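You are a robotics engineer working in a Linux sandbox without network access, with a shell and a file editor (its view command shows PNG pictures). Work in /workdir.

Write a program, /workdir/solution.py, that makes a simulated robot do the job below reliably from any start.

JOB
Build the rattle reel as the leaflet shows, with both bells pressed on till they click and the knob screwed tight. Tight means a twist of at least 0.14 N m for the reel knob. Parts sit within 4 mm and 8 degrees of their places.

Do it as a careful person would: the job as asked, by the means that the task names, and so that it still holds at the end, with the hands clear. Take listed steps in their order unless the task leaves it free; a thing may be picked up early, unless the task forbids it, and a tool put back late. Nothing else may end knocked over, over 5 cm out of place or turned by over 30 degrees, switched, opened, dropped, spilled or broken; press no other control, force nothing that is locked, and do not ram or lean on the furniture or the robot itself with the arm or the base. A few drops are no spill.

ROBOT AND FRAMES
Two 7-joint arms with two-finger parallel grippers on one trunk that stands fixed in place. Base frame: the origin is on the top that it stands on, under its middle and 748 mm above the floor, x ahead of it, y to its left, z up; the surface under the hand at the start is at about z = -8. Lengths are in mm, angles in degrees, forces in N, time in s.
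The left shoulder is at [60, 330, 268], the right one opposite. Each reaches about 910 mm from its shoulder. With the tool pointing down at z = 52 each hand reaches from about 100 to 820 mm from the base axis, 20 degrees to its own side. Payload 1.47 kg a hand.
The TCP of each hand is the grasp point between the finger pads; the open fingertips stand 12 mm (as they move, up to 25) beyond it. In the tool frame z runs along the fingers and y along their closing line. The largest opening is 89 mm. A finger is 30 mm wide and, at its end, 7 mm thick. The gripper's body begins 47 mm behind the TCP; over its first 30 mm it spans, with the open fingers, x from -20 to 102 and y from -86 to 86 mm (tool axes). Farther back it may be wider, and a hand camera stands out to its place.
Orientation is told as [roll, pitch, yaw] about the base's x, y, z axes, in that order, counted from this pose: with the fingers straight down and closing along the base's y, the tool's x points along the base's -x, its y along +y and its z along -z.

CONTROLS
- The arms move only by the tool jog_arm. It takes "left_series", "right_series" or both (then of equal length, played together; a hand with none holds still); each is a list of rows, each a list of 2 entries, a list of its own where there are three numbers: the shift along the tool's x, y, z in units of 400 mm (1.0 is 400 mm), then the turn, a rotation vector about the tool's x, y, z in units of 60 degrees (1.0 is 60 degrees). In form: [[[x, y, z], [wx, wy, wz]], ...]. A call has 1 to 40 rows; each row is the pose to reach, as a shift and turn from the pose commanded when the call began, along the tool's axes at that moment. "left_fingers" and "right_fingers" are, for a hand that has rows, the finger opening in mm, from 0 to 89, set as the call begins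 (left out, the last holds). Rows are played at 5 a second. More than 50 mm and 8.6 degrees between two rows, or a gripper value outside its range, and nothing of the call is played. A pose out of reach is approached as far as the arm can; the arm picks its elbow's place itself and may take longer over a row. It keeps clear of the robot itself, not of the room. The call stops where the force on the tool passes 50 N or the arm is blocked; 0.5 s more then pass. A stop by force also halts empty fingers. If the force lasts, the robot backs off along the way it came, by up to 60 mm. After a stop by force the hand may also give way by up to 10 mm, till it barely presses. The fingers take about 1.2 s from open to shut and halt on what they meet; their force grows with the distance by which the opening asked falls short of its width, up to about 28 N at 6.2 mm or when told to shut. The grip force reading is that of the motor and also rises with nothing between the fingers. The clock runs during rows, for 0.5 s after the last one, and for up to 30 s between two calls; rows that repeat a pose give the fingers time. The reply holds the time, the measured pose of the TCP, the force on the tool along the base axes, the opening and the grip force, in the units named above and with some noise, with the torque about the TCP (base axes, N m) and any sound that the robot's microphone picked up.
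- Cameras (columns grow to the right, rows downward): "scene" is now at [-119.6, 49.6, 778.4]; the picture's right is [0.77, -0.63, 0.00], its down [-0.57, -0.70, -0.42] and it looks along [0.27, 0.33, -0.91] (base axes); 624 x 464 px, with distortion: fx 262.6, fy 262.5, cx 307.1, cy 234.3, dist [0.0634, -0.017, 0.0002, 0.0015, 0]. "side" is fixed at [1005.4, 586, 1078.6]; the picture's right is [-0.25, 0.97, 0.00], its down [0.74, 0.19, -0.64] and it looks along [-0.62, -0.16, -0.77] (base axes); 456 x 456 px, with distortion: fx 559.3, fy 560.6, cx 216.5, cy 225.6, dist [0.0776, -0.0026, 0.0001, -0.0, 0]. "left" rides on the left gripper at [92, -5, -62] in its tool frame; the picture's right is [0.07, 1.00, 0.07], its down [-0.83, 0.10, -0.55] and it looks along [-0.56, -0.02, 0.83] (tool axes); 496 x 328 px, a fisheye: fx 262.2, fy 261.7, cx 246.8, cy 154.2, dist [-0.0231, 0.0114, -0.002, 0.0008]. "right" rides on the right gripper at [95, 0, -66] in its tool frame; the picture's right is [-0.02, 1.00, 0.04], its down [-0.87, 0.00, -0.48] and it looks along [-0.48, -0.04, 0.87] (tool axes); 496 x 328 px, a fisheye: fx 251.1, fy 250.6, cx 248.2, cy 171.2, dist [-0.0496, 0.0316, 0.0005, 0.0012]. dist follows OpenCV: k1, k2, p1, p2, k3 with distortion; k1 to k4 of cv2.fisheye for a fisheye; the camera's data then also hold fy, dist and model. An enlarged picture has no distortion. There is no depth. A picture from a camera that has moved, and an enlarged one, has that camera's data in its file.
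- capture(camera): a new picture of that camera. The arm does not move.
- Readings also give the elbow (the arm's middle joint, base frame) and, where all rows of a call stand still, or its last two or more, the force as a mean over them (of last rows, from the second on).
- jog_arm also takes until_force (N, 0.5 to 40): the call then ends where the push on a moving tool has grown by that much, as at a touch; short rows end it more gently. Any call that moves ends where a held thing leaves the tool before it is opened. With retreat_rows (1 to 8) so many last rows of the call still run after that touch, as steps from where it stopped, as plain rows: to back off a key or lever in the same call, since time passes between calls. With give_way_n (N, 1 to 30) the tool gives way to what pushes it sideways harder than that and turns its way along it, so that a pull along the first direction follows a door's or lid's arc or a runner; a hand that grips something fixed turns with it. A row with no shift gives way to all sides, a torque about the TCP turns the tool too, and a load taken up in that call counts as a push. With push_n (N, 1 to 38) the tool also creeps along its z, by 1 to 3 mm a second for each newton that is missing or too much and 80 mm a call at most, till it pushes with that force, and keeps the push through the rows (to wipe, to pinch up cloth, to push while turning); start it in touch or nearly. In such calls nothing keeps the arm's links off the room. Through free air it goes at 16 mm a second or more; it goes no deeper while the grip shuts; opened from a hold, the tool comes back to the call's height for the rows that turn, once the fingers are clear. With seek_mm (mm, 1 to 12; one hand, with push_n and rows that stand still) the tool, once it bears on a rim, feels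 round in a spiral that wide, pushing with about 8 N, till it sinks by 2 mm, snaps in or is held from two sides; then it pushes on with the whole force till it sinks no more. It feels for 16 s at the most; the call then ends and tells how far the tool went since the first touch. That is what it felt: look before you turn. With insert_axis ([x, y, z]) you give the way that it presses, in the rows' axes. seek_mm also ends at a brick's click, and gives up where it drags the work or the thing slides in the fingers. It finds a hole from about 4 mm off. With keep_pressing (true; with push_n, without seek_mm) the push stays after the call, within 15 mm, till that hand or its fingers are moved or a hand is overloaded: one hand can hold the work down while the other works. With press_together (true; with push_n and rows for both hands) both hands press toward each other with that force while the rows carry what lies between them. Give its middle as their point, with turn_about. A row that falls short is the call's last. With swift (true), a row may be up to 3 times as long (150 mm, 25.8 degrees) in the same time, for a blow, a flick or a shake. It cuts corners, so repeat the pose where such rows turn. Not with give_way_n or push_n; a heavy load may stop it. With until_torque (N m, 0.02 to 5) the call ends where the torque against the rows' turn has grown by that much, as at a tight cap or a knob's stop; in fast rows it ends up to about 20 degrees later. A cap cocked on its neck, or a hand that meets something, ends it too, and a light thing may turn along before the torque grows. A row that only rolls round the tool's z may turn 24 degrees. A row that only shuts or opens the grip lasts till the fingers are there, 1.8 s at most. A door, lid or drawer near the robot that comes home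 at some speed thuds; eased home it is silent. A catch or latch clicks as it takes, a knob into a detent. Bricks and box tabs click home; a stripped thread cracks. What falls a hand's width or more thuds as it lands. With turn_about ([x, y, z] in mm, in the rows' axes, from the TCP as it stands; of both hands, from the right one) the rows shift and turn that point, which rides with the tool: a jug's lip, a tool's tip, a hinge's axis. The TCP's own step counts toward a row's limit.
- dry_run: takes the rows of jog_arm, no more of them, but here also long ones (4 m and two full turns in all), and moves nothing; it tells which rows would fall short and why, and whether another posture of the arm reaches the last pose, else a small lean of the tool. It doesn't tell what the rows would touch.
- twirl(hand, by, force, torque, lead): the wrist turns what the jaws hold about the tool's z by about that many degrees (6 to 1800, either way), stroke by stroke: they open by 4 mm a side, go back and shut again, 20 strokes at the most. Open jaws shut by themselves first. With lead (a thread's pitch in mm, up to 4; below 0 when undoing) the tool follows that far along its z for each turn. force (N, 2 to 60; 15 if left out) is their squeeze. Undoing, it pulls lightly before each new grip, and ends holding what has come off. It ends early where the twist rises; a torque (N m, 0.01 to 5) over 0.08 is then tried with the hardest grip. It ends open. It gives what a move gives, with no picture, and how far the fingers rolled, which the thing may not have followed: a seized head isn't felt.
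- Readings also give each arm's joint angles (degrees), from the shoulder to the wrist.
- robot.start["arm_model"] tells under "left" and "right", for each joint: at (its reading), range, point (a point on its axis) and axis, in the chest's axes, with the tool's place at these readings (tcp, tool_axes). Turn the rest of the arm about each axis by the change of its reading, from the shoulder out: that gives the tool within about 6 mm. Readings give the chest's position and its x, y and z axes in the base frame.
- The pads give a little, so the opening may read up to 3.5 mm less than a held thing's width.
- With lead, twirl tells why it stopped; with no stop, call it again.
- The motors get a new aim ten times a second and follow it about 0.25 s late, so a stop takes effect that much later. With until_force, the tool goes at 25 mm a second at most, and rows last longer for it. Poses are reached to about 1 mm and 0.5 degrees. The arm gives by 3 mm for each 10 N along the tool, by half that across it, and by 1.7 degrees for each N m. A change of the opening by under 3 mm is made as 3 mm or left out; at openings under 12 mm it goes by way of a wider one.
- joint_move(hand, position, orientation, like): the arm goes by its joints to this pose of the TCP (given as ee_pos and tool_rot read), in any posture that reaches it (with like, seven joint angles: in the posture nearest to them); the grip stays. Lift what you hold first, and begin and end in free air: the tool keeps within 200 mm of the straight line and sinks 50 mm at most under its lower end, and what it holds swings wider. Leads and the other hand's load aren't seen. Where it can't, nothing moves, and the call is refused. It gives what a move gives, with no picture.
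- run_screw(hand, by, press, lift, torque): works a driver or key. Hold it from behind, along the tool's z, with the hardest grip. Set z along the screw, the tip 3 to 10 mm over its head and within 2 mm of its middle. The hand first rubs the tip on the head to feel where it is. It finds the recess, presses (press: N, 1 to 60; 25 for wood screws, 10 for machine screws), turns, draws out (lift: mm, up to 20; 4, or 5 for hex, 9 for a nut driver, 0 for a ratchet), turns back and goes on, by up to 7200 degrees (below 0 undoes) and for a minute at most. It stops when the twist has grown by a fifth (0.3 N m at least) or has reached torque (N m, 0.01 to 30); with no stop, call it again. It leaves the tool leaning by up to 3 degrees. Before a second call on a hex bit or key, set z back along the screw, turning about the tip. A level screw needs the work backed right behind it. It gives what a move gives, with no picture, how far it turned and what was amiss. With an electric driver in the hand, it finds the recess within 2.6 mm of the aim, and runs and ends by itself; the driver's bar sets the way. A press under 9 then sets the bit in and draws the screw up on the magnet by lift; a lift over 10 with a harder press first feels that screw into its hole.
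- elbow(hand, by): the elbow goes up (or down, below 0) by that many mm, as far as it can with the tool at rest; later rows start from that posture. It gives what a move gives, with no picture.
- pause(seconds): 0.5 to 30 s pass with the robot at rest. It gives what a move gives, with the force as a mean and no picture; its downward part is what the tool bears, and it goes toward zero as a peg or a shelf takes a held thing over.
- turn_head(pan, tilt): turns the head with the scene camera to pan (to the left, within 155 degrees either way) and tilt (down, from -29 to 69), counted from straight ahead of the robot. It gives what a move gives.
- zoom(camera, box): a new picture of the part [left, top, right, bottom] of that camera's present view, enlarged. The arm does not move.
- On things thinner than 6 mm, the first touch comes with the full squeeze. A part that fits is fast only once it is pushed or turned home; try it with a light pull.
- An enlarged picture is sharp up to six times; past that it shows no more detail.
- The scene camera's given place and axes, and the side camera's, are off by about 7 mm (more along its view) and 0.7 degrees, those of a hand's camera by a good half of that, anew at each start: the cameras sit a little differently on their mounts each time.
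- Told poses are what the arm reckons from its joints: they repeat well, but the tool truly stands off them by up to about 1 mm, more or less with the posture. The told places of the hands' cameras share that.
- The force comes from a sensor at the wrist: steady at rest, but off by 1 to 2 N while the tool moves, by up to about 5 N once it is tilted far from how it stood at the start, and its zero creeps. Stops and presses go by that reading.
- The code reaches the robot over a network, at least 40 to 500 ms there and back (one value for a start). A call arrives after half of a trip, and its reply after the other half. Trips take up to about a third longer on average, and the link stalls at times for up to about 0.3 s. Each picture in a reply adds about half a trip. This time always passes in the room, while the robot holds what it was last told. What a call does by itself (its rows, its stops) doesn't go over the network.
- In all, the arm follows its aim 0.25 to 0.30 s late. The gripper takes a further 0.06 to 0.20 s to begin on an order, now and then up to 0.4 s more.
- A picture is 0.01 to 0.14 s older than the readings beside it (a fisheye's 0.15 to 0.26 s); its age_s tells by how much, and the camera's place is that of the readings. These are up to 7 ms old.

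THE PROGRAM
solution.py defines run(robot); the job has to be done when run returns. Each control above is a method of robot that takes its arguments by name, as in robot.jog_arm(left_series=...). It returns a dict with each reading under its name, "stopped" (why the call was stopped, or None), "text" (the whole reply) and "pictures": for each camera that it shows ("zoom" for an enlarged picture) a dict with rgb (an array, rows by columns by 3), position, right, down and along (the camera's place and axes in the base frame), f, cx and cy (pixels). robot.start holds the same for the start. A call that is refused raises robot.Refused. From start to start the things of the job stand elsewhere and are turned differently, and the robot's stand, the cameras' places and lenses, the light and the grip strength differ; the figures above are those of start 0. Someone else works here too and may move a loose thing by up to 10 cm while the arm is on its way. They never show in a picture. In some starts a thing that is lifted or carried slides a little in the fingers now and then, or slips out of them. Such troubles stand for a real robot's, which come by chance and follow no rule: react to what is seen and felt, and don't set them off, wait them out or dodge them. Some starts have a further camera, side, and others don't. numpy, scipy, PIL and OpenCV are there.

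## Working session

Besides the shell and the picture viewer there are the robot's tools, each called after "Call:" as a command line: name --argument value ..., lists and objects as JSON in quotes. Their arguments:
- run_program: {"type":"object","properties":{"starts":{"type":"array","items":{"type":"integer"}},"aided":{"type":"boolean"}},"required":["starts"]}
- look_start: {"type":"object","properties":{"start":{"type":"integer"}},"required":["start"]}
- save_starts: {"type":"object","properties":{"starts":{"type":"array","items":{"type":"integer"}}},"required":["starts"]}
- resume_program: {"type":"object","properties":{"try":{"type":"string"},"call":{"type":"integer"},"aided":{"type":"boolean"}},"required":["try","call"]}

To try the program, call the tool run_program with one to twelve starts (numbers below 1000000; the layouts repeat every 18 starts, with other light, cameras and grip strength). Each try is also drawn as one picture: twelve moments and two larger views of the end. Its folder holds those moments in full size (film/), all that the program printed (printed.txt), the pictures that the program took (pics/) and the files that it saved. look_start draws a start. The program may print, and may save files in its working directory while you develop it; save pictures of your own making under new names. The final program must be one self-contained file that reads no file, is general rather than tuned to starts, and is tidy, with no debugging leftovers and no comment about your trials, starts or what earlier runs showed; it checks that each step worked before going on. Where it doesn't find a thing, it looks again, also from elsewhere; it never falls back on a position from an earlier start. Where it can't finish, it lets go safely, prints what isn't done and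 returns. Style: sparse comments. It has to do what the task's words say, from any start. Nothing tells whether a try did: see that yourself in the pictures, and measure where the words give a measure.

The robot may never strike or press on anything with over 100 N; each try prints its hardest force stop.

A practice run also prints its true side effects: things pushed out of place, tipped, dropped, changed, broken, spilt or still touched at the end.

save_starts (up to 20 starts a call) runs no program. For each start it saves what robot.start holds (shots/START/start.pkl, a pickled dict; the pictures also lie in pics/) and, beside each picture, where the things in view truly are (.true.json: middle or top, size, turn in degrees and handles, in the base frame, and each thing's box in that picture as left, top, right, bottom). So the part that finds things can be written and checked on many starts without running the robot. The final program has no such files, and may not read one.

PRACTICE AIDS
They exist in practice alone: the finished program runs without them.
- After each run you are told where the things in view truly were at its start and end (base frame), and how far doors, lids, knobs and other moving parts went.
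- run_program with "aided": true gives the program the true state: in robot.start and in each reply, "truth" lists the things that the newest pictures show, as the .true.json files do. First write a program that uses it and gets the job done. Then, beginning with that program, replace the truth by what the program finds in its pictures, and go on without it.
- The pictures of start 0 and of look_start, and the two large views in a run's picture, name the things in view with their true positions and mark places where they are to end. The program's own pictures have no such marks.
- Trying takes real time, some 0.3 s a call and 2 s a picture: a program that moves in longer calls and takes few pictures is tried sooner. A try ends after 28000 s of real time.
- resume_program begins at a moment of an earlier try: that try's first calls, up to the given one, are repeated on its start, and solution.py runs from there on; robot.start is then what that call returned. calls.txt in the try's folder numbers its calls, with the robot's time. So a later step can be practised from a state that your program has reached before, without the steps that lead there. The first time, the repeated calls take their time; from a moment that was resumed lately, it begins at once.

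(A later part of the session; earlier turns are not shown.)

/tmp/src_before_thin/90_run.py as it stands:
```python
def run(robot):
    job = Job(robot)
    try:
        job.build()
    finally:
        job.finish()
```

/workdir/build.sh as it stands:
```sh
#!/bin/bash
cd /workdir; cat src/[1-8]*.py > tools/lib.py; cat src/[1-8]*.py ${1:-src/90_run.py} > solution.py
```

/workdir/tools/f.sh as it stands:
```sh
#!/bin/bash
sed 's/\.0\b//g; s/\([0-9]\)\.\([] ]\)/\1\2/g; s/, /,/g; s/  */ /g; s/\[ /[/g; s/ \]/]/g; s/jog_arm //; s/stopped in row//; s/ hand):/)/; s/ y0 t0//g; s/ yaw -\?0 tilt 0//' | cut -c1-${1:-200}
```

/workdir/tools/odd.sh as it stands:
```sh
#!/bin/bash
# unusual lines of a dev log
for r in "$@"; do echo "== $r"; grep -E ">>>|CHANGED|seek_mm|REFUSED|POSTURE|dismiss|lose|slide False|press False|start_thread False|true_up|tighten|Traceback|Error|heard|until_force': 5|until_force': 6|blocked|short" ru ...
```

```bash
cd /workdir && ./build.sh; W=150 tools/odd.sh $(cd runs; ls -d 028_*) | grep -v "POSTURE\|CHANGED\|REFUSED\|is built\|force': 6"
```

```text
== 028_start117
[98] >>> Setback: the spacer is not in the fingers call 50
[222] #108 {'push_n': 8,'seek_mm': 3} the left tool went since the first touch: [-2.2,-1.4,-0.5] [274,244.6,69.5] F [1.8,-0.3,8] T [-0.15,-0.24,-0.21]
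[222] slide False [-1.85 -2.01 4.91] F [1.8 -0.3 8] call 108 [53 -16 -2 167 -45 56 147]
[360] #187 {} heard: snap [304.2,272.1,81.6] F [-3.7,-0.5,22.2] T [-0.08,0.09,-0.02]
[497] #268 {} heard: snap [245.7,237.9,82.2] F [-1.2,-2.1,12.9] T [-0.05,0.01,-0.02]
[789] #432 {'push_n': 8,'seek_mm': 3} the left tool went since the first touch: [-1.1,-1,-1.1] [274.7,252,129.5] F [2.3,-1.8,7] T [-0.1,-0.04,-0.05]
[789] slide False [-0.31 -1.69 9.95] F [2.3 -1.8 7] call 432 [12 -47 9 171 8 55 -93]
[1002] tighten True [270.8 252.9 140.1] F [0 0.5 8.5] T [0.02 0.13 0.24] call 560
== 028_start119
[270] >>> Setback: the bell is not in the fingers call 135
[393] #202 {} heard: snap [259.4,261.4,80.5] F [0.9,-2.4,22.3] T [0.01,0.03,0.01]
[532] #284 {} heard: snap [210.3,307.3,80.1] F [0.4,-2.9,26.3] T [-0.1,-0.03,-0.03]
[913] true_up True [233.8 280.1 116.8] F [-0.4 -0.7 -0.2] T [0.11 -0.04 -0.01] call 495
[1224] tighten True [231.8 283.1 135.5] F [-0.1 -1.1 8.1] T [-0.16 0.11 0.2] call 661
== 028_start121
[307] #167 {} heard: snap [317.7,-24.8,87.6] F [0,-2.4,18.6] T [-0.04,0.02,0.01]
[328] #178 {'until_force': 5}  18 (right) touch [315.5,-112.7,33.1] F [-1.2,-0.8,1.2] T [0.12,-0.01,0.05]
[328] >>> Setback: the hand stopped short of the bell call 178
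[473] #261 {} heard: snap [269.4,23.7,87.4] F [-0.7,-1.4,21.3] T [-0.14,-0.05,-0.04]
[904] tighten True [293.2 -0.4 144.6] F [-1.9 1.2 9.2] T [0.19 0.06 0.25] call 521
== 028_start123
[389] #185 {} heard: snap [226,16,81] F [-0.9,-0.3,11.1] T [-0.08,0.09,-0.01]
[541] #268 {} heard: snap [273.7,-30.7,80.8] F [-0.8,-1.5,19.4] T [-0.04,0.15,0.05]
[784] true_up True [246.8 -12.7 116.9] F [1 0.3 -0.3] T [-0.05 0.13 0.02] call 417
[973] tighten True [247.1 -10.2 137.5] F [1.3 -1.1 7.9] T [-0.19 0.37 0.26] call 521
== 028_start124
[158] >>> Setback: the pegged disc cannot be brought there call 83
[189] >>> Setback: the pegged disc cannot be brought there call 101
[371] #206 {} heard: snap [144.6,-57.9,81.2] F [-2.6,-1.3,25.1] T [-0.12,-0.08,-0.01]
[525] #291 {} heard: snap [203.8,-78.6,81.6] F [-0.4,-1.2,13.6] T [-0.14,-0.12,0.03]
[765] true_up True [174 -69.4 117.4] F [-0.8 0.2 -0.2] T [-0.04 -0.09 0.01] call 445
[789] >>> Setback: the knob is not in the fingers call 459
[989] tighten True [175.3 -66.7 136.9] F [0.9 -2.9 8.6] T [-0.1 0.02 0.25] call 572
== 028_start125
[121] lose v 16 ['wa0.88','wa0.80','sp0.84','sp0.78','sp0.79','wa0.06'] ERR[-40.3 47.5 0.1] y-0 t0
[121] >>> Setback: the plate is not where it was call 54
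[286] lose v 34 ['pe0.64','pe0.64','wa0.86','wa0.83 re0.64 pe0.72','be0.75','be0.75'] ERR[0 0.9 0.3] y-0 t0
[286] >>> Setback: the plate is not where it was call 130
[482] #211 {} heard: snap [477.2,-16.8,85.2] F [-2.8,-2,26.5] T [-0.11,0.15,-0.02]
[577] #250 joint_move {'hand': 'right'} heard: thud | stopped (right) the held thing left the tool [234,98.1,130.3] F [1.1,0.2,0.1] T [-0.05,0.1,0.03]
[577] >>> Setback: the bell is not in the fingers call 250
[712] #322 {} heard: snap [431.5,-64.9,85.6] F [-2,-3,25.9] T [-0.04,0.05,-0.01]
[1090] true_up True [453.4 -39.9 121.9] F [-0.1 0.4 -0.1] T [-0.05 -0.04 0] call 520
[1300] tighten True [454 -39.7 141.6] F [-1.5 -0.1 8.1] T [-0.15 0.1 0.23] call 618
== 028_start126
[120] lose v 19 ['','co0.66 pe0.76 sp0.72 kn0.77 ru0.67 be0.62','sp0.81','sp0.80','sp0.80','wa0.12'] ERR[-9.2 -50.7 -0.6] y-1 t0
[120] >>> Setback: the plate is not where it was call 50
[327] lose v 42 ['','','co0.29 ru0.76 kn0.38 be0.78','wa0.74','wa0.77','wa0.69'] ERR[-0.6 -0.2 -0.3] y-0 t0
[327] >>> Setback: the plate is not where it was call 139
[466] #203 {} heard: snap [291.9,494.7,80] F [-3.3,-2.6,25.8] T [-0.08,0.07,-0.02]
[508] lose v 56 ['wa0.76 re0.60 be0.61','wa0.75 re0.60','wa0.72 re0.57 be0.58','wa0.75','wa0.76','wa0.68'] ERR[0.2 -0.1 -0.7] y-0 t0
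[508] >>> Setback: the plate is not where it was call 219
[552] lose v 60 ['wa0.76','wa0.68','wa0.68','wa0.74','wa0.76','wa0.68'] ERR[-0.9 -0.3 -0.6] y-0 t0
[552] >>> Setback: the plate is not where it was call 235
[601] lose v 64 ['wa0.76','wa0.68','wa0.70','wa0.75','wa0.76','wa0.67'] ERR[-0.7 -0.1 -0.6] y-0 t0
[601] >>> Setback: the plate is not where it was call 251
[652] lose v 68 ['wa0.76','wa0.67','wa0.70','wa0.75','wa0.77','wa0.68'] ERR[-0.6 -0.6 -0.6] y-0 t0
[652] >>> Setback: the plate is not where it was call 267
[704] lose v 72 ['wa0.77','wa0.68','wa0.71','wa0.75','wa0.76','wa0.68'] ERR[-1.1 -0 -0.6] y-0 t0
[704] >>> Setback: the plate is not where it was call 283
[752] lose v 76 ['wa0.76','wa0.68','wa0.70','wa0.74','wa0.76','wa0.68'] ERR[-0.7 -0.1 -0.6] y-0 t0
[752] >>> Setback: the plate is not where it was call 299
[798] lose v 80 ['wa0.76','wa0.68','wa0.70','wa0.75','wa0.76','wa0.68'] ERR[-0.8 0.1 -0.6] y-0 t0
[798] >>> Setback: the plate is not where it was call 315
[849] lose v 84 ['wa0.76','wa0.68','wa0.69','wa0.75','wa0.76','wa0.69'] ERR[-0.8 -0.2 -0.6] y-0 t0
[849] >>> Setback: the plate is not where it was call 331
[901] lose v 88 ['wa0.76','wa0.69','wa0.71','wa0.74','wa0.76','wa0.68'] ERR[-1.2 0.2 -0.6] y-0 t0
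[901] >>> Setback: the plate is not where it was call 347
[951] lose v 92 ['wa0.76','wa0.68','wa0.72','wa0.75','wa0.76','wa0.69'] ERR[-1 -0.1 -0.6] y-0 t0
[951] >>> Setback: the plate is not where it was call 363
[1003] lose v 96 ['wa0.76','wa0.69','wa0.69','wa0.74','wa0.76','wa0.68'] ERR[-1 -0.1 -0.6] y-0 t0
[1003] >>> Setback: the plate is not where it was call 379
[1054] lose v 100 ['wa0.76','wa0.68','wa0.70','wa0.75','wa0.75','wa0.66'] ERR[-1.3 -0.3 -0.6] y-0 t0
[1054] >>> Setback: the plate is not where it was call 395
[1106] lose v 104 ['wa0.75','wa0.66','wa0.71','wa0.74','wa0.75','wa0.68'] ERR[-1 -0.2 -0.6] y-0 t0
[1106] >>> Setback: the plate is not where it was call 411
[1158] lose v 108 ['wa0.75','wa0.68','wa0.71','wa0.74','wa0.76','wa0.69'] ERR[-1.1 -0 -0.6] y-0 t0
[1158] >>> Setback: the plate is not where it was call 427
[1209] lose v 112 ['wa0.76','wa0.69','wa0.70','wa0.74','wa0.76','wa0.68'] ERR[-0.9 -0 -0.6] y-0 t0
[1209] >>> Setback: the plate is not where it was call 443
[1258] lose v 116 ['wa0.76','wa0.68','wa0.71','wa0.75','wa0.76','wa0.68'] ERR[-1 -0.3 -0.6] y-0 t0
[1258] >>> Setback: the plate is not where it was call 459
[1304] lose v 120 ['wa0.76','wa0.68','wa0.70','wa0.74','wa0.76','wa0.68'] ERR[-1.4 -0.1 -0.6] y-0 t0
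[1304] >>> Setback: the plate is not where it was call 475
[1351] lose v 124 ['wa0.76','wa0.68','wa0.71','wa0.75','wa0.76','wa0.67'] ERR[-0.7 -0.3 -0.6] y-0 t0
[1351] >>> Setback: the plate is not where it was call 491
[1400] lose v 128 ['wa0.76','wa0.67','wa0.70','wa0.74','wa0.75','wa0.67'] ERR[-0.9 0.3 -0.6] y-0 t0
[1400] >>> Setback: the plate is not where it was call 507
[1453] lose v 132 ['wa0.75','wa0.67','wa0.68','wa0.74','wa0.76','wa0.69'] ERR[-0.8 -0.3 -0.6] y-0 t0
[1453] >>> Setback: the plate is not where it was call 523
[1504] lose v 136 ['wa0.76','wa0.69','wa0.70','wa0.74','wa0.76','wa0.69'] ERR[-1.1 -0.2 -0.6] y-0 t0
[1504] >>> Setback: the plate is not where it was call 539
[1552] lose v 140 ['wa0.76','wa0.69','wa0.69','wa0.74','wa0.76','wa0.68'] ERR[-1.1 0.1 -0.6] y-0 t0
[1552] >>> Setback: the plate is not where it was call 555
[1603] lose v 144 ['wa0.76','wa0.68','wa0.71','wa0.75','wa0.75','wa0.68'] ERR[-1.1 -0.6 -0.6] y-0 t0
[1603] >>> Setback: the plate is not where it was call 571
[1613] >>> Not done: bell,rung,cover disc,knob call 575
== 028_start129
[271] >>> Setback: the bell lies otherwise than it seemed call 127
[291] #135 {'until_force': 5} the right forearm leant on something,up to 23 N [173.5,277.7,29.5] F [1.4,2.2,-2] T [0.02,0.3,0.35]
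[291] >>> Setback: the hand stopped short of the bell call 135
[306] #141 {'until_force': 5} the right forearm leant on something,up to 15 N [171.9,275.7,25.3] F [1.5,2.3,-1.9] T [0,0.29,0.36]
[306] >>> Setback: the arm fell short call 141
[456] #214 {} heard: snap [292.5,64,81.3] F [-1.1,-1.1,11.2] T [-0.04,0.07,0]
[479] #226 {'until_force': 5} the right forearm leant on something,up to 5 N [170.6,274.3,22] F [1.2,2.1,-1.6] T [-0.02,0.24,0.32]
[562] #281 {} heard: snap [225.9,33.3,81.4] F [-2.7,-2.9,21.8] T [-0.02,0.03,-0.02]
[863] true_up True [257.5 43.4 118.6] F [-0.6 0.5 -0.3] T [-0.06 -0.1 0.03] call 461
[1052] tighten True [260.3 47.1 138.4] F [-2.6 2.1 8.4] T [0.05 -0.05 0.24] call 566
```

```bash
cd /workdir && cat src/70_sight.py
```

```text
# ---------------------------------------------------------------- keeping track of the parts

# How each part can rest, the likeliest way first.
TILTS = {PLATE: [0], SPACER: [0, 90], PEGGED: [0], BELL: [94, 0, 75, 138], RUNG: [0, 90], COVER: [0], KNOB: [0, 56, 90, 180]}
CELL = 6

# For calibrating: points of the plate, and views of it (distance, the tool's lean, angles off the tool's axis).
MARKS = np.array([screw[:3] for screw in SCREWS] + [(0, 0, 120)], float)
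PLATE_VIEWS = [(370, 20, 0, 25), (300, 0, 32, 15), (300, 10, -32, 15), (250, 0, 0, 25), (300, 45, 0, 40), (300, -15, 0, 15)]


def resting_tilt(part):
    return min(TILTS[part.shape], key=lambda tilt: abs(tilt - part.pose.tilt))


def likelihood(fit):
    return fit.score - 0.03 * TILTS[fit.shape].index(resting_tilt(fit))


class Sight:
    def __init__(self, rig):
        self.rig, self.room = rig, rig.room
        self.growth, self.scene_error = 0.035, np.zeros(3)
        self.scouted, self.mirages, self.stands = [], [], []
        self.cells = np.full((MAP_SIZE[1] // CELL, MAP_SIZE[0] // CELL), np.nan)
        rows, columns = np.indices(self.cells.shape) * CELL + CELL / 2
        self.places = np.dstack([columns, -rows]) + MAP_CORNER

    def loose(self, shape):
        return sorted((p for p in self.room.parts if p.shape is shape and not p.fitted), key=lambda p: -p.merit)

    def fitted(self, *shapes):
        return [p for p in self.room.parts if p.fitted and p.shape in (shapes or KIT)]

    @property
    def plate(self):
        return (self.fitted(PLATE) or self.loose(PLATE))[0]

    def survey(self):
        """Looks over the whole table from the head, with the arms out of the way."""
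        for hand in self.rig.hands:
            hand.park()
        lens = self.rig.robot.start['pictures']['scene']
        extent = np.tile(lens['rgb'].shape[1::-1], 2)
        views = []
        for box in [(-9, -9, 9, 9)] + [(x, y, x + 0.86, y + 0.64) for x in (-0.82, -0.04) for y in (-0.68, -0.12)]:
            box = np.clip(np.tile([lens['cx'], lens['cy']], 2) + lens['f'] * np.array(box), 0, extent)
            picture = self.rig.call('zoom', camera='scene', box=[int(a) for a in box])['pictures']['zoom']
            views.append(View(picture, camera_pose(picture) + self.scene_error))
            self.rig.mask(views[-1], 22)
        self.room.leaflets = find_leaflets(views[0], self.room.table) or self.room.leaflets
        self.scan(views)

    def scan(self, views):
        room = self.room
        for view in views:
            for leaflet in room.leaflets:
                for y, z in itertools.product(range(-225, 225, 75), range(-5, 315, 80)):
                    view.cover(leaflet(leaflet_points([y, y + 75], [z, z + 80])))
        above = Overhead(views, room.table)
        seen = cv2.resize(above.open, self.cells.shape[::-1], interpolation=cv2.INTER_AREA) > 0.99
        for part in self.fitted():
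            above.cover(part.pose(np.vstack([part.shape.hull(8), Z * (part.shape.height + 20)]) * room.size))
        shown = [p for p in room.parts if not p.fitted and above.shows(p.pose(p.shape.hull(15))) == 1]
        kinds = [(shape, tilt) for shape in KIT if len(self.fitted(shape)) < KIT[shape] for tilt in TILTS[shape]]
        found = above.parts(kinds, room.size, self.growth)
        for new in found:
            new.merit -= 0.15 * sum(self.same(new, mirage, 25) for mirage in self.mirages)
        found = [next((p for p in room.parts if p.merit == 1 and self.same(p, new, 10)), new) for new in found if new.merit > 0.4]
        room.parts[:] = found + [p for p in room.parts if p.fitted or p not in shown and all(
            norm(room.middle(p) - room.middle(new)) > 30 for new in found)]
        clutter = above.clutter() * cv2.erode(above.open, round_kernel(4))
        self.cells[seen] = cv2.resize(clutter, self.cells.shape[::-1], interpolation=cv2.INTER_AREA)[seen]
        self.index_clutter()

    def same(self, a, b, within):
        return a.shape is b.shape and norm(self.room.middle(a) - self.room.middle(b)) < within

    def index_clutter(self):
        spots = self.places[self.cells > 0.25]
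        self.room.clutter = cKDTree(spots) if len(spots) else None

    def viewpoints(self, hand, point, distances, leans, aside=0, inward=25, unlike=()):
        """Costs and postures from which the hand's camera sees the point at these angles off the tool's axis."""
        ray = turn(Y * -inward) @ turn(X * aside) @ Z
        tracks = [[Pose(point - R @ (hand.camera.p + distance * ray), R)] for distance in distances
                  for R in (leaning(yaw, lean) for lean in leans for yaw in range(0, 360, 20))]
        cost, q = hand.appraise(tracks, hand.opening)
        sight_lines = np.linspace(point, [tool(hand.camera.p) for tool, in tracks], 24)
        cost += np.clip(15 - self.room.mast_distance(sight_lines), 0, 15).sum(0) / 10
        for old in unlike:
            cost += [2.5 * np.exp(-(wrap(tool.yaw - old.yaw) / 60) ** 2) for tool, in tracks]
        return cost + np.repeat(np.arange(len(tracks) // 18), 18) / 2, q

    def approach(self, point, distances, unlike=()):
        """Takes the handier camera to look down on the point."""
        return self.rig.send(lambda hand: self.viewpoints(hand, point, distances, (20, 0, 45), unlike=unlike))[0]

    def scout(self, point):
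        """Looks over the table round the point from a hand."""
        self.scouted.append(point)
        with contextlib.suppress(Trouble):
            hand = self.approach(self.room.spot(point), (430, 360))
            views = [hand.look(self.room.spot(point) + side * hand.pose.R[:, 1], 235) for side in (-130, 130)]
            for view in views:
                self.rig.mask(view, 12)
            self.scan(views)

    def unexplored(self, point, radius):
        """Whether some of the free table round the point has been in no picture yet."""
        spots = self.places[np.isnan(self.cells) & (norm(self.places - point[:2]) < radius)]
        return self.free(spots, 25).sum() > 30 and all(norm(point - old) > 120 for old in self.scouted)

    def free(self, spots, spare):
        """Which of these places the robot and the leaflets leave free."""
        P = np.insert(spots, 2, self.room.table + 5, -1)
        return np.min([spots[..., 0] + 30, *self.room.distances(P, self.room.parts)], 0) > spare

    def need(self, shape):
        """The loose parts of this shape; hunts for them all over the table if none is known."""
        tried = []
        while not self.loose(shape):
            if len(tried) == 7:
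                raise Stuck(f'no {shape.name} is to be seen')
            centre = np.mean([p.pose.p[:2] for p in self.room.parts] + [[300, 0]], 0)
            hope = (0.1 + np.isnan(self.cells)) * np.exp(-(norm(self.places - centre) / 500) ** 2) * self.free(self.places, 0)
            for place in tried:
                hope *= 1 - np.exp(-(norm(self.places - place) / 200) ** 2)
            tried.append(self.places.reshape(-1, 2)[blur(hope, 60 / CELL).argmax()])
            self.scout(self.room.spot(tried[-1]))
            if len(tried) == 3 and not self.loose(shape):
                self.survey()
            if len(tried) == 4 and self.fitted():
                self.search_reel(shape)
        return self.loose(shape)[:KIT[shape] - len(self.fitted(shape))]

    def search_reel(self, shape):
        """Looks from all sides for a part that has fallen on the reel, on the plate or right beside it."""
        middle, tools = self.plate.pose(30 * Z), []
        while len(tools) < 3 and sum(p.shape is shape and p.merit > 0.62 for p in self.room.parts) < KIT[shape]:
            view = self.approach(middle, (320, 380), tools).look(middle, 140)
            tools.append(view.tool)
            for part in self.fitted(shape):
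                view.cover(part.pose(shape.hull(2) * self.room.size))
            stray = Part(shape, self.plate.pose)
            if self.locate(view, stray, 120, 0.45):
                self.room.parts.append(stray)

    def seek(self, part):
        """Gives up the part's supposed place and looks all round it."""
        self.room.parts.remove(part)
        self.scout(part.pose.p)
        if any(norm(part.pose.p - plate.pose.p) < 170 for plate in self.fitted(PLATE)):
            self.search_reel(part.shape)

    def dismiss(self, part):
        self.mirages.append(part)
        self.seek(part)
        raise Trouble(f'the {part.shape.name} is not where it seemed to be')

    def confirm(self, part):
        try:
            hand = self.approach(self.room.middle(part), (230, 320))
        except Trouble:
            self.dismiss(part)
        else:
            self.inspect(hand, part)

    def inspect(self, hand, part):
        """Measures a loose part in a close-up; looks round the place if it isn't there."""
        view = hand.look(self.room.middle(part), max(part.shape.radius, part.shape.height / 2) + 26)
        if not self.locate(view, part, 22, 0.42):
            self.dismiss(part)

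    def locate(self, view, part, reach, least):
        """Finds how the part lies, within `reach` of where it was thought to be; tells whether it did."""
        room, shape, size = self.room, part.shape, self.room.size
        middle, rough = room.middle(part), [part.pose] if abs(part.pose.tilt - resting_tilt(part)) < 1 else []
        ray = middle - view.camera.p
        others = [(p.shape, p.pose) for p in self.fitted() if norm(p.pose.p - middle) < 130]
        for floor, tilt in itertools.product(room.floors(middle, reach), TILTS[shape]):
            spot = np.r_[(middle + ray * (floor - room.foot(part)) / ray[2])[:2], floor]
            found = view.search(shape, shape.rests(tilt, spot, size), size, reach, step=0.8 + reach / 120)[:5]
            rough += [pose for _, pose in found if floor in room.floors(pose(shape.middle), 3)]
        fits = []
        for pose in rough:
            turns = range(-8, 9, 2) if shape.period or pose.tilt % 180 else [0]
            poses = [pose.turned(turn(Z * yaw), pose(shape.middle)) for yaw in turns]
            fits.append(Fit(shape, view, view.search(shape, poses, size, 2.1, step=0.7)[0][1], size, FLAT, others=others))
        for fit, shift in itertools.product(sorted(fits, key=likelihood)[-2:], grid(2.5, 2.5)):
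            fits.append(Fit(shape, view, fit.pose + shift, size, FLAT, others=others))
        best = max(fits, key=likelihood)
        propped = Fit(shape, view, best.pose, size, [3, 3, 2, 12, 12, 8], 4, others=others)
        if shape in DISCS and propped.score < 0.6:
            propped = view.aslant(shape, room.spot(middle), size, min(reach, 90), others)
        if propped.score > max(best.score + 0.15, 0.52) and angle(propped.pose.axis, best.pose.axis) > 5:
            best = propped
        if best.score < least or not looks_like(shape, view, best.pose, size, 0.3 * (best.score < 0.6)):
            return False
        if shape is SPACER and best.pose.axis @ part.pose.axis < -0.5:
            best.pose = best.pose.turned(turn(180 * Z), best.pose(shape.middle * size))
        part.pose, part.merit = view.best_quarter(shape, best.pose, size) if shape is PEGGED else best.pose, 1.0
        self.stands.append(part.pose.p)
        room.parts[:] = [p for p in room.parts if p is part or p.fitted or norm(room.middle(p) - room.middle(part)) > 18]
        return True

    def find_plate(self, view, guess, reach, yaws=(0,)):
        room = self.room
        sizes = room.size + self.growth * np.array([-1.3, -0.2, 0.9]) if self.growth else [room.size]
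        poses = [guess @ Pose(R=turn(Z * yaw)) for yaw in yaws]
        tries = [(*view.search(PLATE, poses, size, reach, self.on_plate(guess), 2 + reach / 100)[0], size) for size in sizes]
        _, pose, size = max(tries, key=lambda t: t[0])
        for span in (6, 1.5):
            fit = Fit(PLATE, view, pose, size, [5, 5, 8, 1, 1, 3], span, others=self.on_plate(pose))
            pose = fit.pose
        return fit

    def level(self, pose):
        return Pose(self.room.spot(pose.p), turn(Z * pose.yaw))

    def secure_plate(self):
        """Finds the plate from a hand, at first and whenever it has been moved."""
        plate = (self.fitted(PLATE) or self.need(PLATE))[0]
        hand = self.approach(plate.pose(30 * Z), (430, 360))
        view = hand.look(plate.pose(30 * Z), 220)
        fit = self.find_plate(view, plate.pose, 32, range(-6, 7, 3))
        if fit.score < 0.4:
            fit = self.find_plate(view, plate.pose, 120, range(-60, 61, 4))
        if fit.score < 0.4 and len(self.fitted()) < 2:
            self.dismiss(plate)
        if fit.score < 0.4:
            self.lose_plate()
        if hand.calibrated:
            self.move_plate(self.level(fit.pose))
        else:
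            self.calibrate(hand, self.level(fit.pose))

    def calibrate(self, hand, guess):
        """Finds how the hand's camera sits, the kit's size and the table's height, from views of the plate."""
        room, eye, sightings = self.room, hand.camera.p, []
        for distance, lean, aside, inward in PLATE_VIEWS:
            cost, q = self.viewpoints(hand, guess(30 * Z), (distance, distance + 50), (lean, lean / 2 + 10), aside, inward,
                                      [tool for tool, _ in sightings[-2:]])
            if hand.visit(cost + hand.effort(q), q) is not None:
                view = hand.look(guess(30 * Z), 125)
                fit = self.find_plate(view, guess, 24)
                if fit.score > 0.35:
                    sightings.append((view.tool, (view.tool.inv(fit.pose(MARKS * fit.size)) - eye) / fit.size))
        hand.reluctance += 10
        camera, plate, size = self.adjust(eye, guess, sightings)
        if self.growth:
            camera, plate, size = self.adjust(eye, guess, sightings, self.feel(hand, plate(Z * PLATE.height * size)))
            self.correct(plate.p - self.plate.pose.p)
            room.table, room.size, self.growth = plate.p[2], size, 0.0
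        self.stands.append(plate.p)
        hand.mount, hand.calibrated = camera @ Pose(-eye), True
        self.move_plate(plate)

    def adjust(self, eye, guess, sightings, top=None):
        """The camera's pose, the plate's and the size that agree best with the sightings and the felt top of the axle."""
        spread = np.array([4, 4, 5, 0.5, 0.5, 0.5, 9, 9, 0.5 + 240 * self.growth, 0.1, 0.1, 3, self.growth])

        def unpack(x):
            x = x * spread
            plate, size = guess @ Pose(x[6:9], turn(x[9:12])), self.room.size + x[12]
            if top is not None:
                plate.p[2] = top - PLATE.height * size
            return Pose(eye + x[:3], turn(x[3:6])), plate, size

        def misses(x):
            camera, plate, size = unpack(x)
            return np.r_[np.ravel([(tool @ camera)(rays * size) - plate(MARKS * size) for tool, rays in sightings]) / 0.6, x]

        rough = least_squares(misses, np.zeros(13), loss='soft_l1', f_scale=2)
        solution = least_squares(misses, rough.x, loss='cauchy', f_scale=3)
        if (abs(solution.fun[:-13]).reshape(-1, MARKS.size).max(1) < 5).sum() < 4:
            self.lose_plate()
        return unpack(solution.x)

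    def feel(self, hand, top):
        """The height of the axle's top, by a light touch with the shut fingers."""
        tools = [Pose(top + Z * finger_tip(0), leaning(yaw, 0)) for yaw in range(0, 360, 20)]
        cost, q = hand.appraise([[tool + 40 * Z, tool] for tool in tools], 0, [self.plate])
        if (which := hand.visit(cost + hand.effort(q), q)) is None:
            return None
        hand.fingers(0)
        if hand.lower(tools[which] + 8 * Z) and not hand.shift(-15 * Z, 1, until_force=3):
            for _ in range(4):
                hand.shift(hand.bear(5, top))
        felt = hand.pose.p[2] - finger_tip(0) if hand.push > 2 else None
        hand.shift(40 * Z)
        hand.fingers(50)
        return felt

    def correct(self, error):
        """Shifts what the head has seen by the error that it made on the plate."""
        error = error if norm(error[:2]) < 32 else error * Z
        self.scene_error, self.places = error, self.places + error[:2]
        self.room.leaflets = [leaflet + error for leaflet in self.room.leaflets]
        for part in self.room.parts:
            part.pose += error
        self.index_clutter()

    def on_plate(self, pose):
        """What has been fitted, as it would stand with the plate in this pose."""
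        return [(p.shape, pose @ self.plate.pose.inv @ p.pose) for p in self.fitted() if p.shape is not PLATE]

    def move_plate(self, pose):
        plate, change = self.plate, pose @ self.plate.pose.inv
        plate.fitted, plate.merit = True, 1.0
        for part in self.fitted():
            part.pose = change @ part.pose

    def lose_plate(self):
        self.plate.merit = 0.9
        raise Trouble('the plate is not where it was')

    def watch_reel(self, hand):
        """Measures the plate and the turn of the reel on it."""
        room, plate = self.room, self.plate
        view = hand.look(plate.pose(45 * Z), 105)
        if hand.load:
            view.cover((view.tool @ hand.grip)(hand.load.shape.hull(3) * room.size))
        poses = [self.level(plate.pose) @ Pose(R=turn(Z * yaw)) for yaw in range(-9, 10, 3)]
        _, pose = view.search(PLATE, poses, room.size, 9, self.on_plate(plate.pose))[0]
        fit = Fit(PLATE, view, pose, room.size, [3, 3, 0.7, 0.2, 0.2, 3], 4, others=self.on_plate(pose))
        if fit.score < 0.35:
            self.lose_plate()
        self.move_plate(fit.pose)
        if turning := self.fitted(PEGGED, BELL, RUNG, COVER):
            disc = self.fitted(PEGGED)[0].pose
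            reel = joined([(p.shape, disc.inv @ p.pose) for p in turning], room.size)
            seat = plate.pose @ Pose(Z * SEAT[PEGGED] * room.size, turn(Z * (disc.yaw - plate.pose.yaw)))
            poses = [seat @ Pose(R=turn(Z * yaw)) for yaw in range(-44, 45, 4)]
            tries = [seat] + [pose for _, pose in view.search(reel, poses, room.size, 0)[:2]]
            fits = [Fit(reel, view, pose, room.size, [0.5, 0.5, 0.3, 0.5, 0.5, 3], others=[(PLATE, plate.pose)]) for pose in tries]
            best = max(fits, key=lambda f: f.score + 0.02 * (f is fits[0]))
            if best.score > 0.4:
                change = view.best_quarter(reel, best.pose, room.size, [(PLATE, plate.pose)]) @ disc.inv
                for part in turning:
                    part.pose = change @ part.pose
        return view

    def watch_load(self, hand):
        """Measures the part in the fingers, and takes note if it has slid since the last look."""
        size, shape = self.room.size, hand.load.shape
        view = hand.look((hand.pose @ hand.grip)(shape.middle), max(shape.radius, shape.height / 2) + 14)
        before, axes = view.tool @ (hand.shown or hand.grip), view.tool.R
        pads = view.tool(Z * (finger_tip(hand.opening) - 8))
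        tries = [before] + [before + axes @ shift for shift in (3 * Z, 6 * Z, -3 * Z, 4 * X, -4 * X)]
        tries += [before.turned(turn(axes[:, 1] * lean), pads) for lean in (-16, -8, 8, 16)]
        tries += [before @ Pose(R=turn(Z * yaw)) for yaw in range(-28, 29, 4) if shape.period]
        fits = [Fit(shape, view, pose, size, [3, 0.5, 3, 0.7, 4, 2], 2, axes=axes) for pose in tries]
        best = max(fits, key=lambda fit: fit.score + 0.04 * (fit is fits[0]))
        moved = norm(view.project(best.pose(best.points * size)) - view.project(before(best.points * size)))
        if best.score > 0.45:
            if np.percentile(moved, 90) / view.pixels_per_mm(pads) > (1.2 if hand.shown else 2.5):
                hand.grip, hand.shown = view.tool.inv @ best.pose @ before.inv @ view.tool @ hand.grip, None
            hand.shown = hand.shown or view.tool.inv @ best.pose

    def check_seat(self, part, hand=None):
        """Makes sure that a part sits where it was fitted, from other sides if in doubt."""
        tools = []
        while len(tools) < 3:
            view = self.watch_reel(hand or self.approach(self.room.middle(part), (260, 320), tools))
            others = [(p.shape, p.pose) for p in self.fitted() if p is not part]
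            fit = Fit(part.shape, view, part.pose, self.room.size, [0.5, 0.5, 2.5, 1, 1, 1], 3, others=others)
            if fit.score > 0.4 and abs(fit.pose.p[2] - part.pose.p[2]) < 4.5:
                part.merit = 1.0
                return
            hand, tools = None, tools + [view.tool]
        self.dismiss(part)
```

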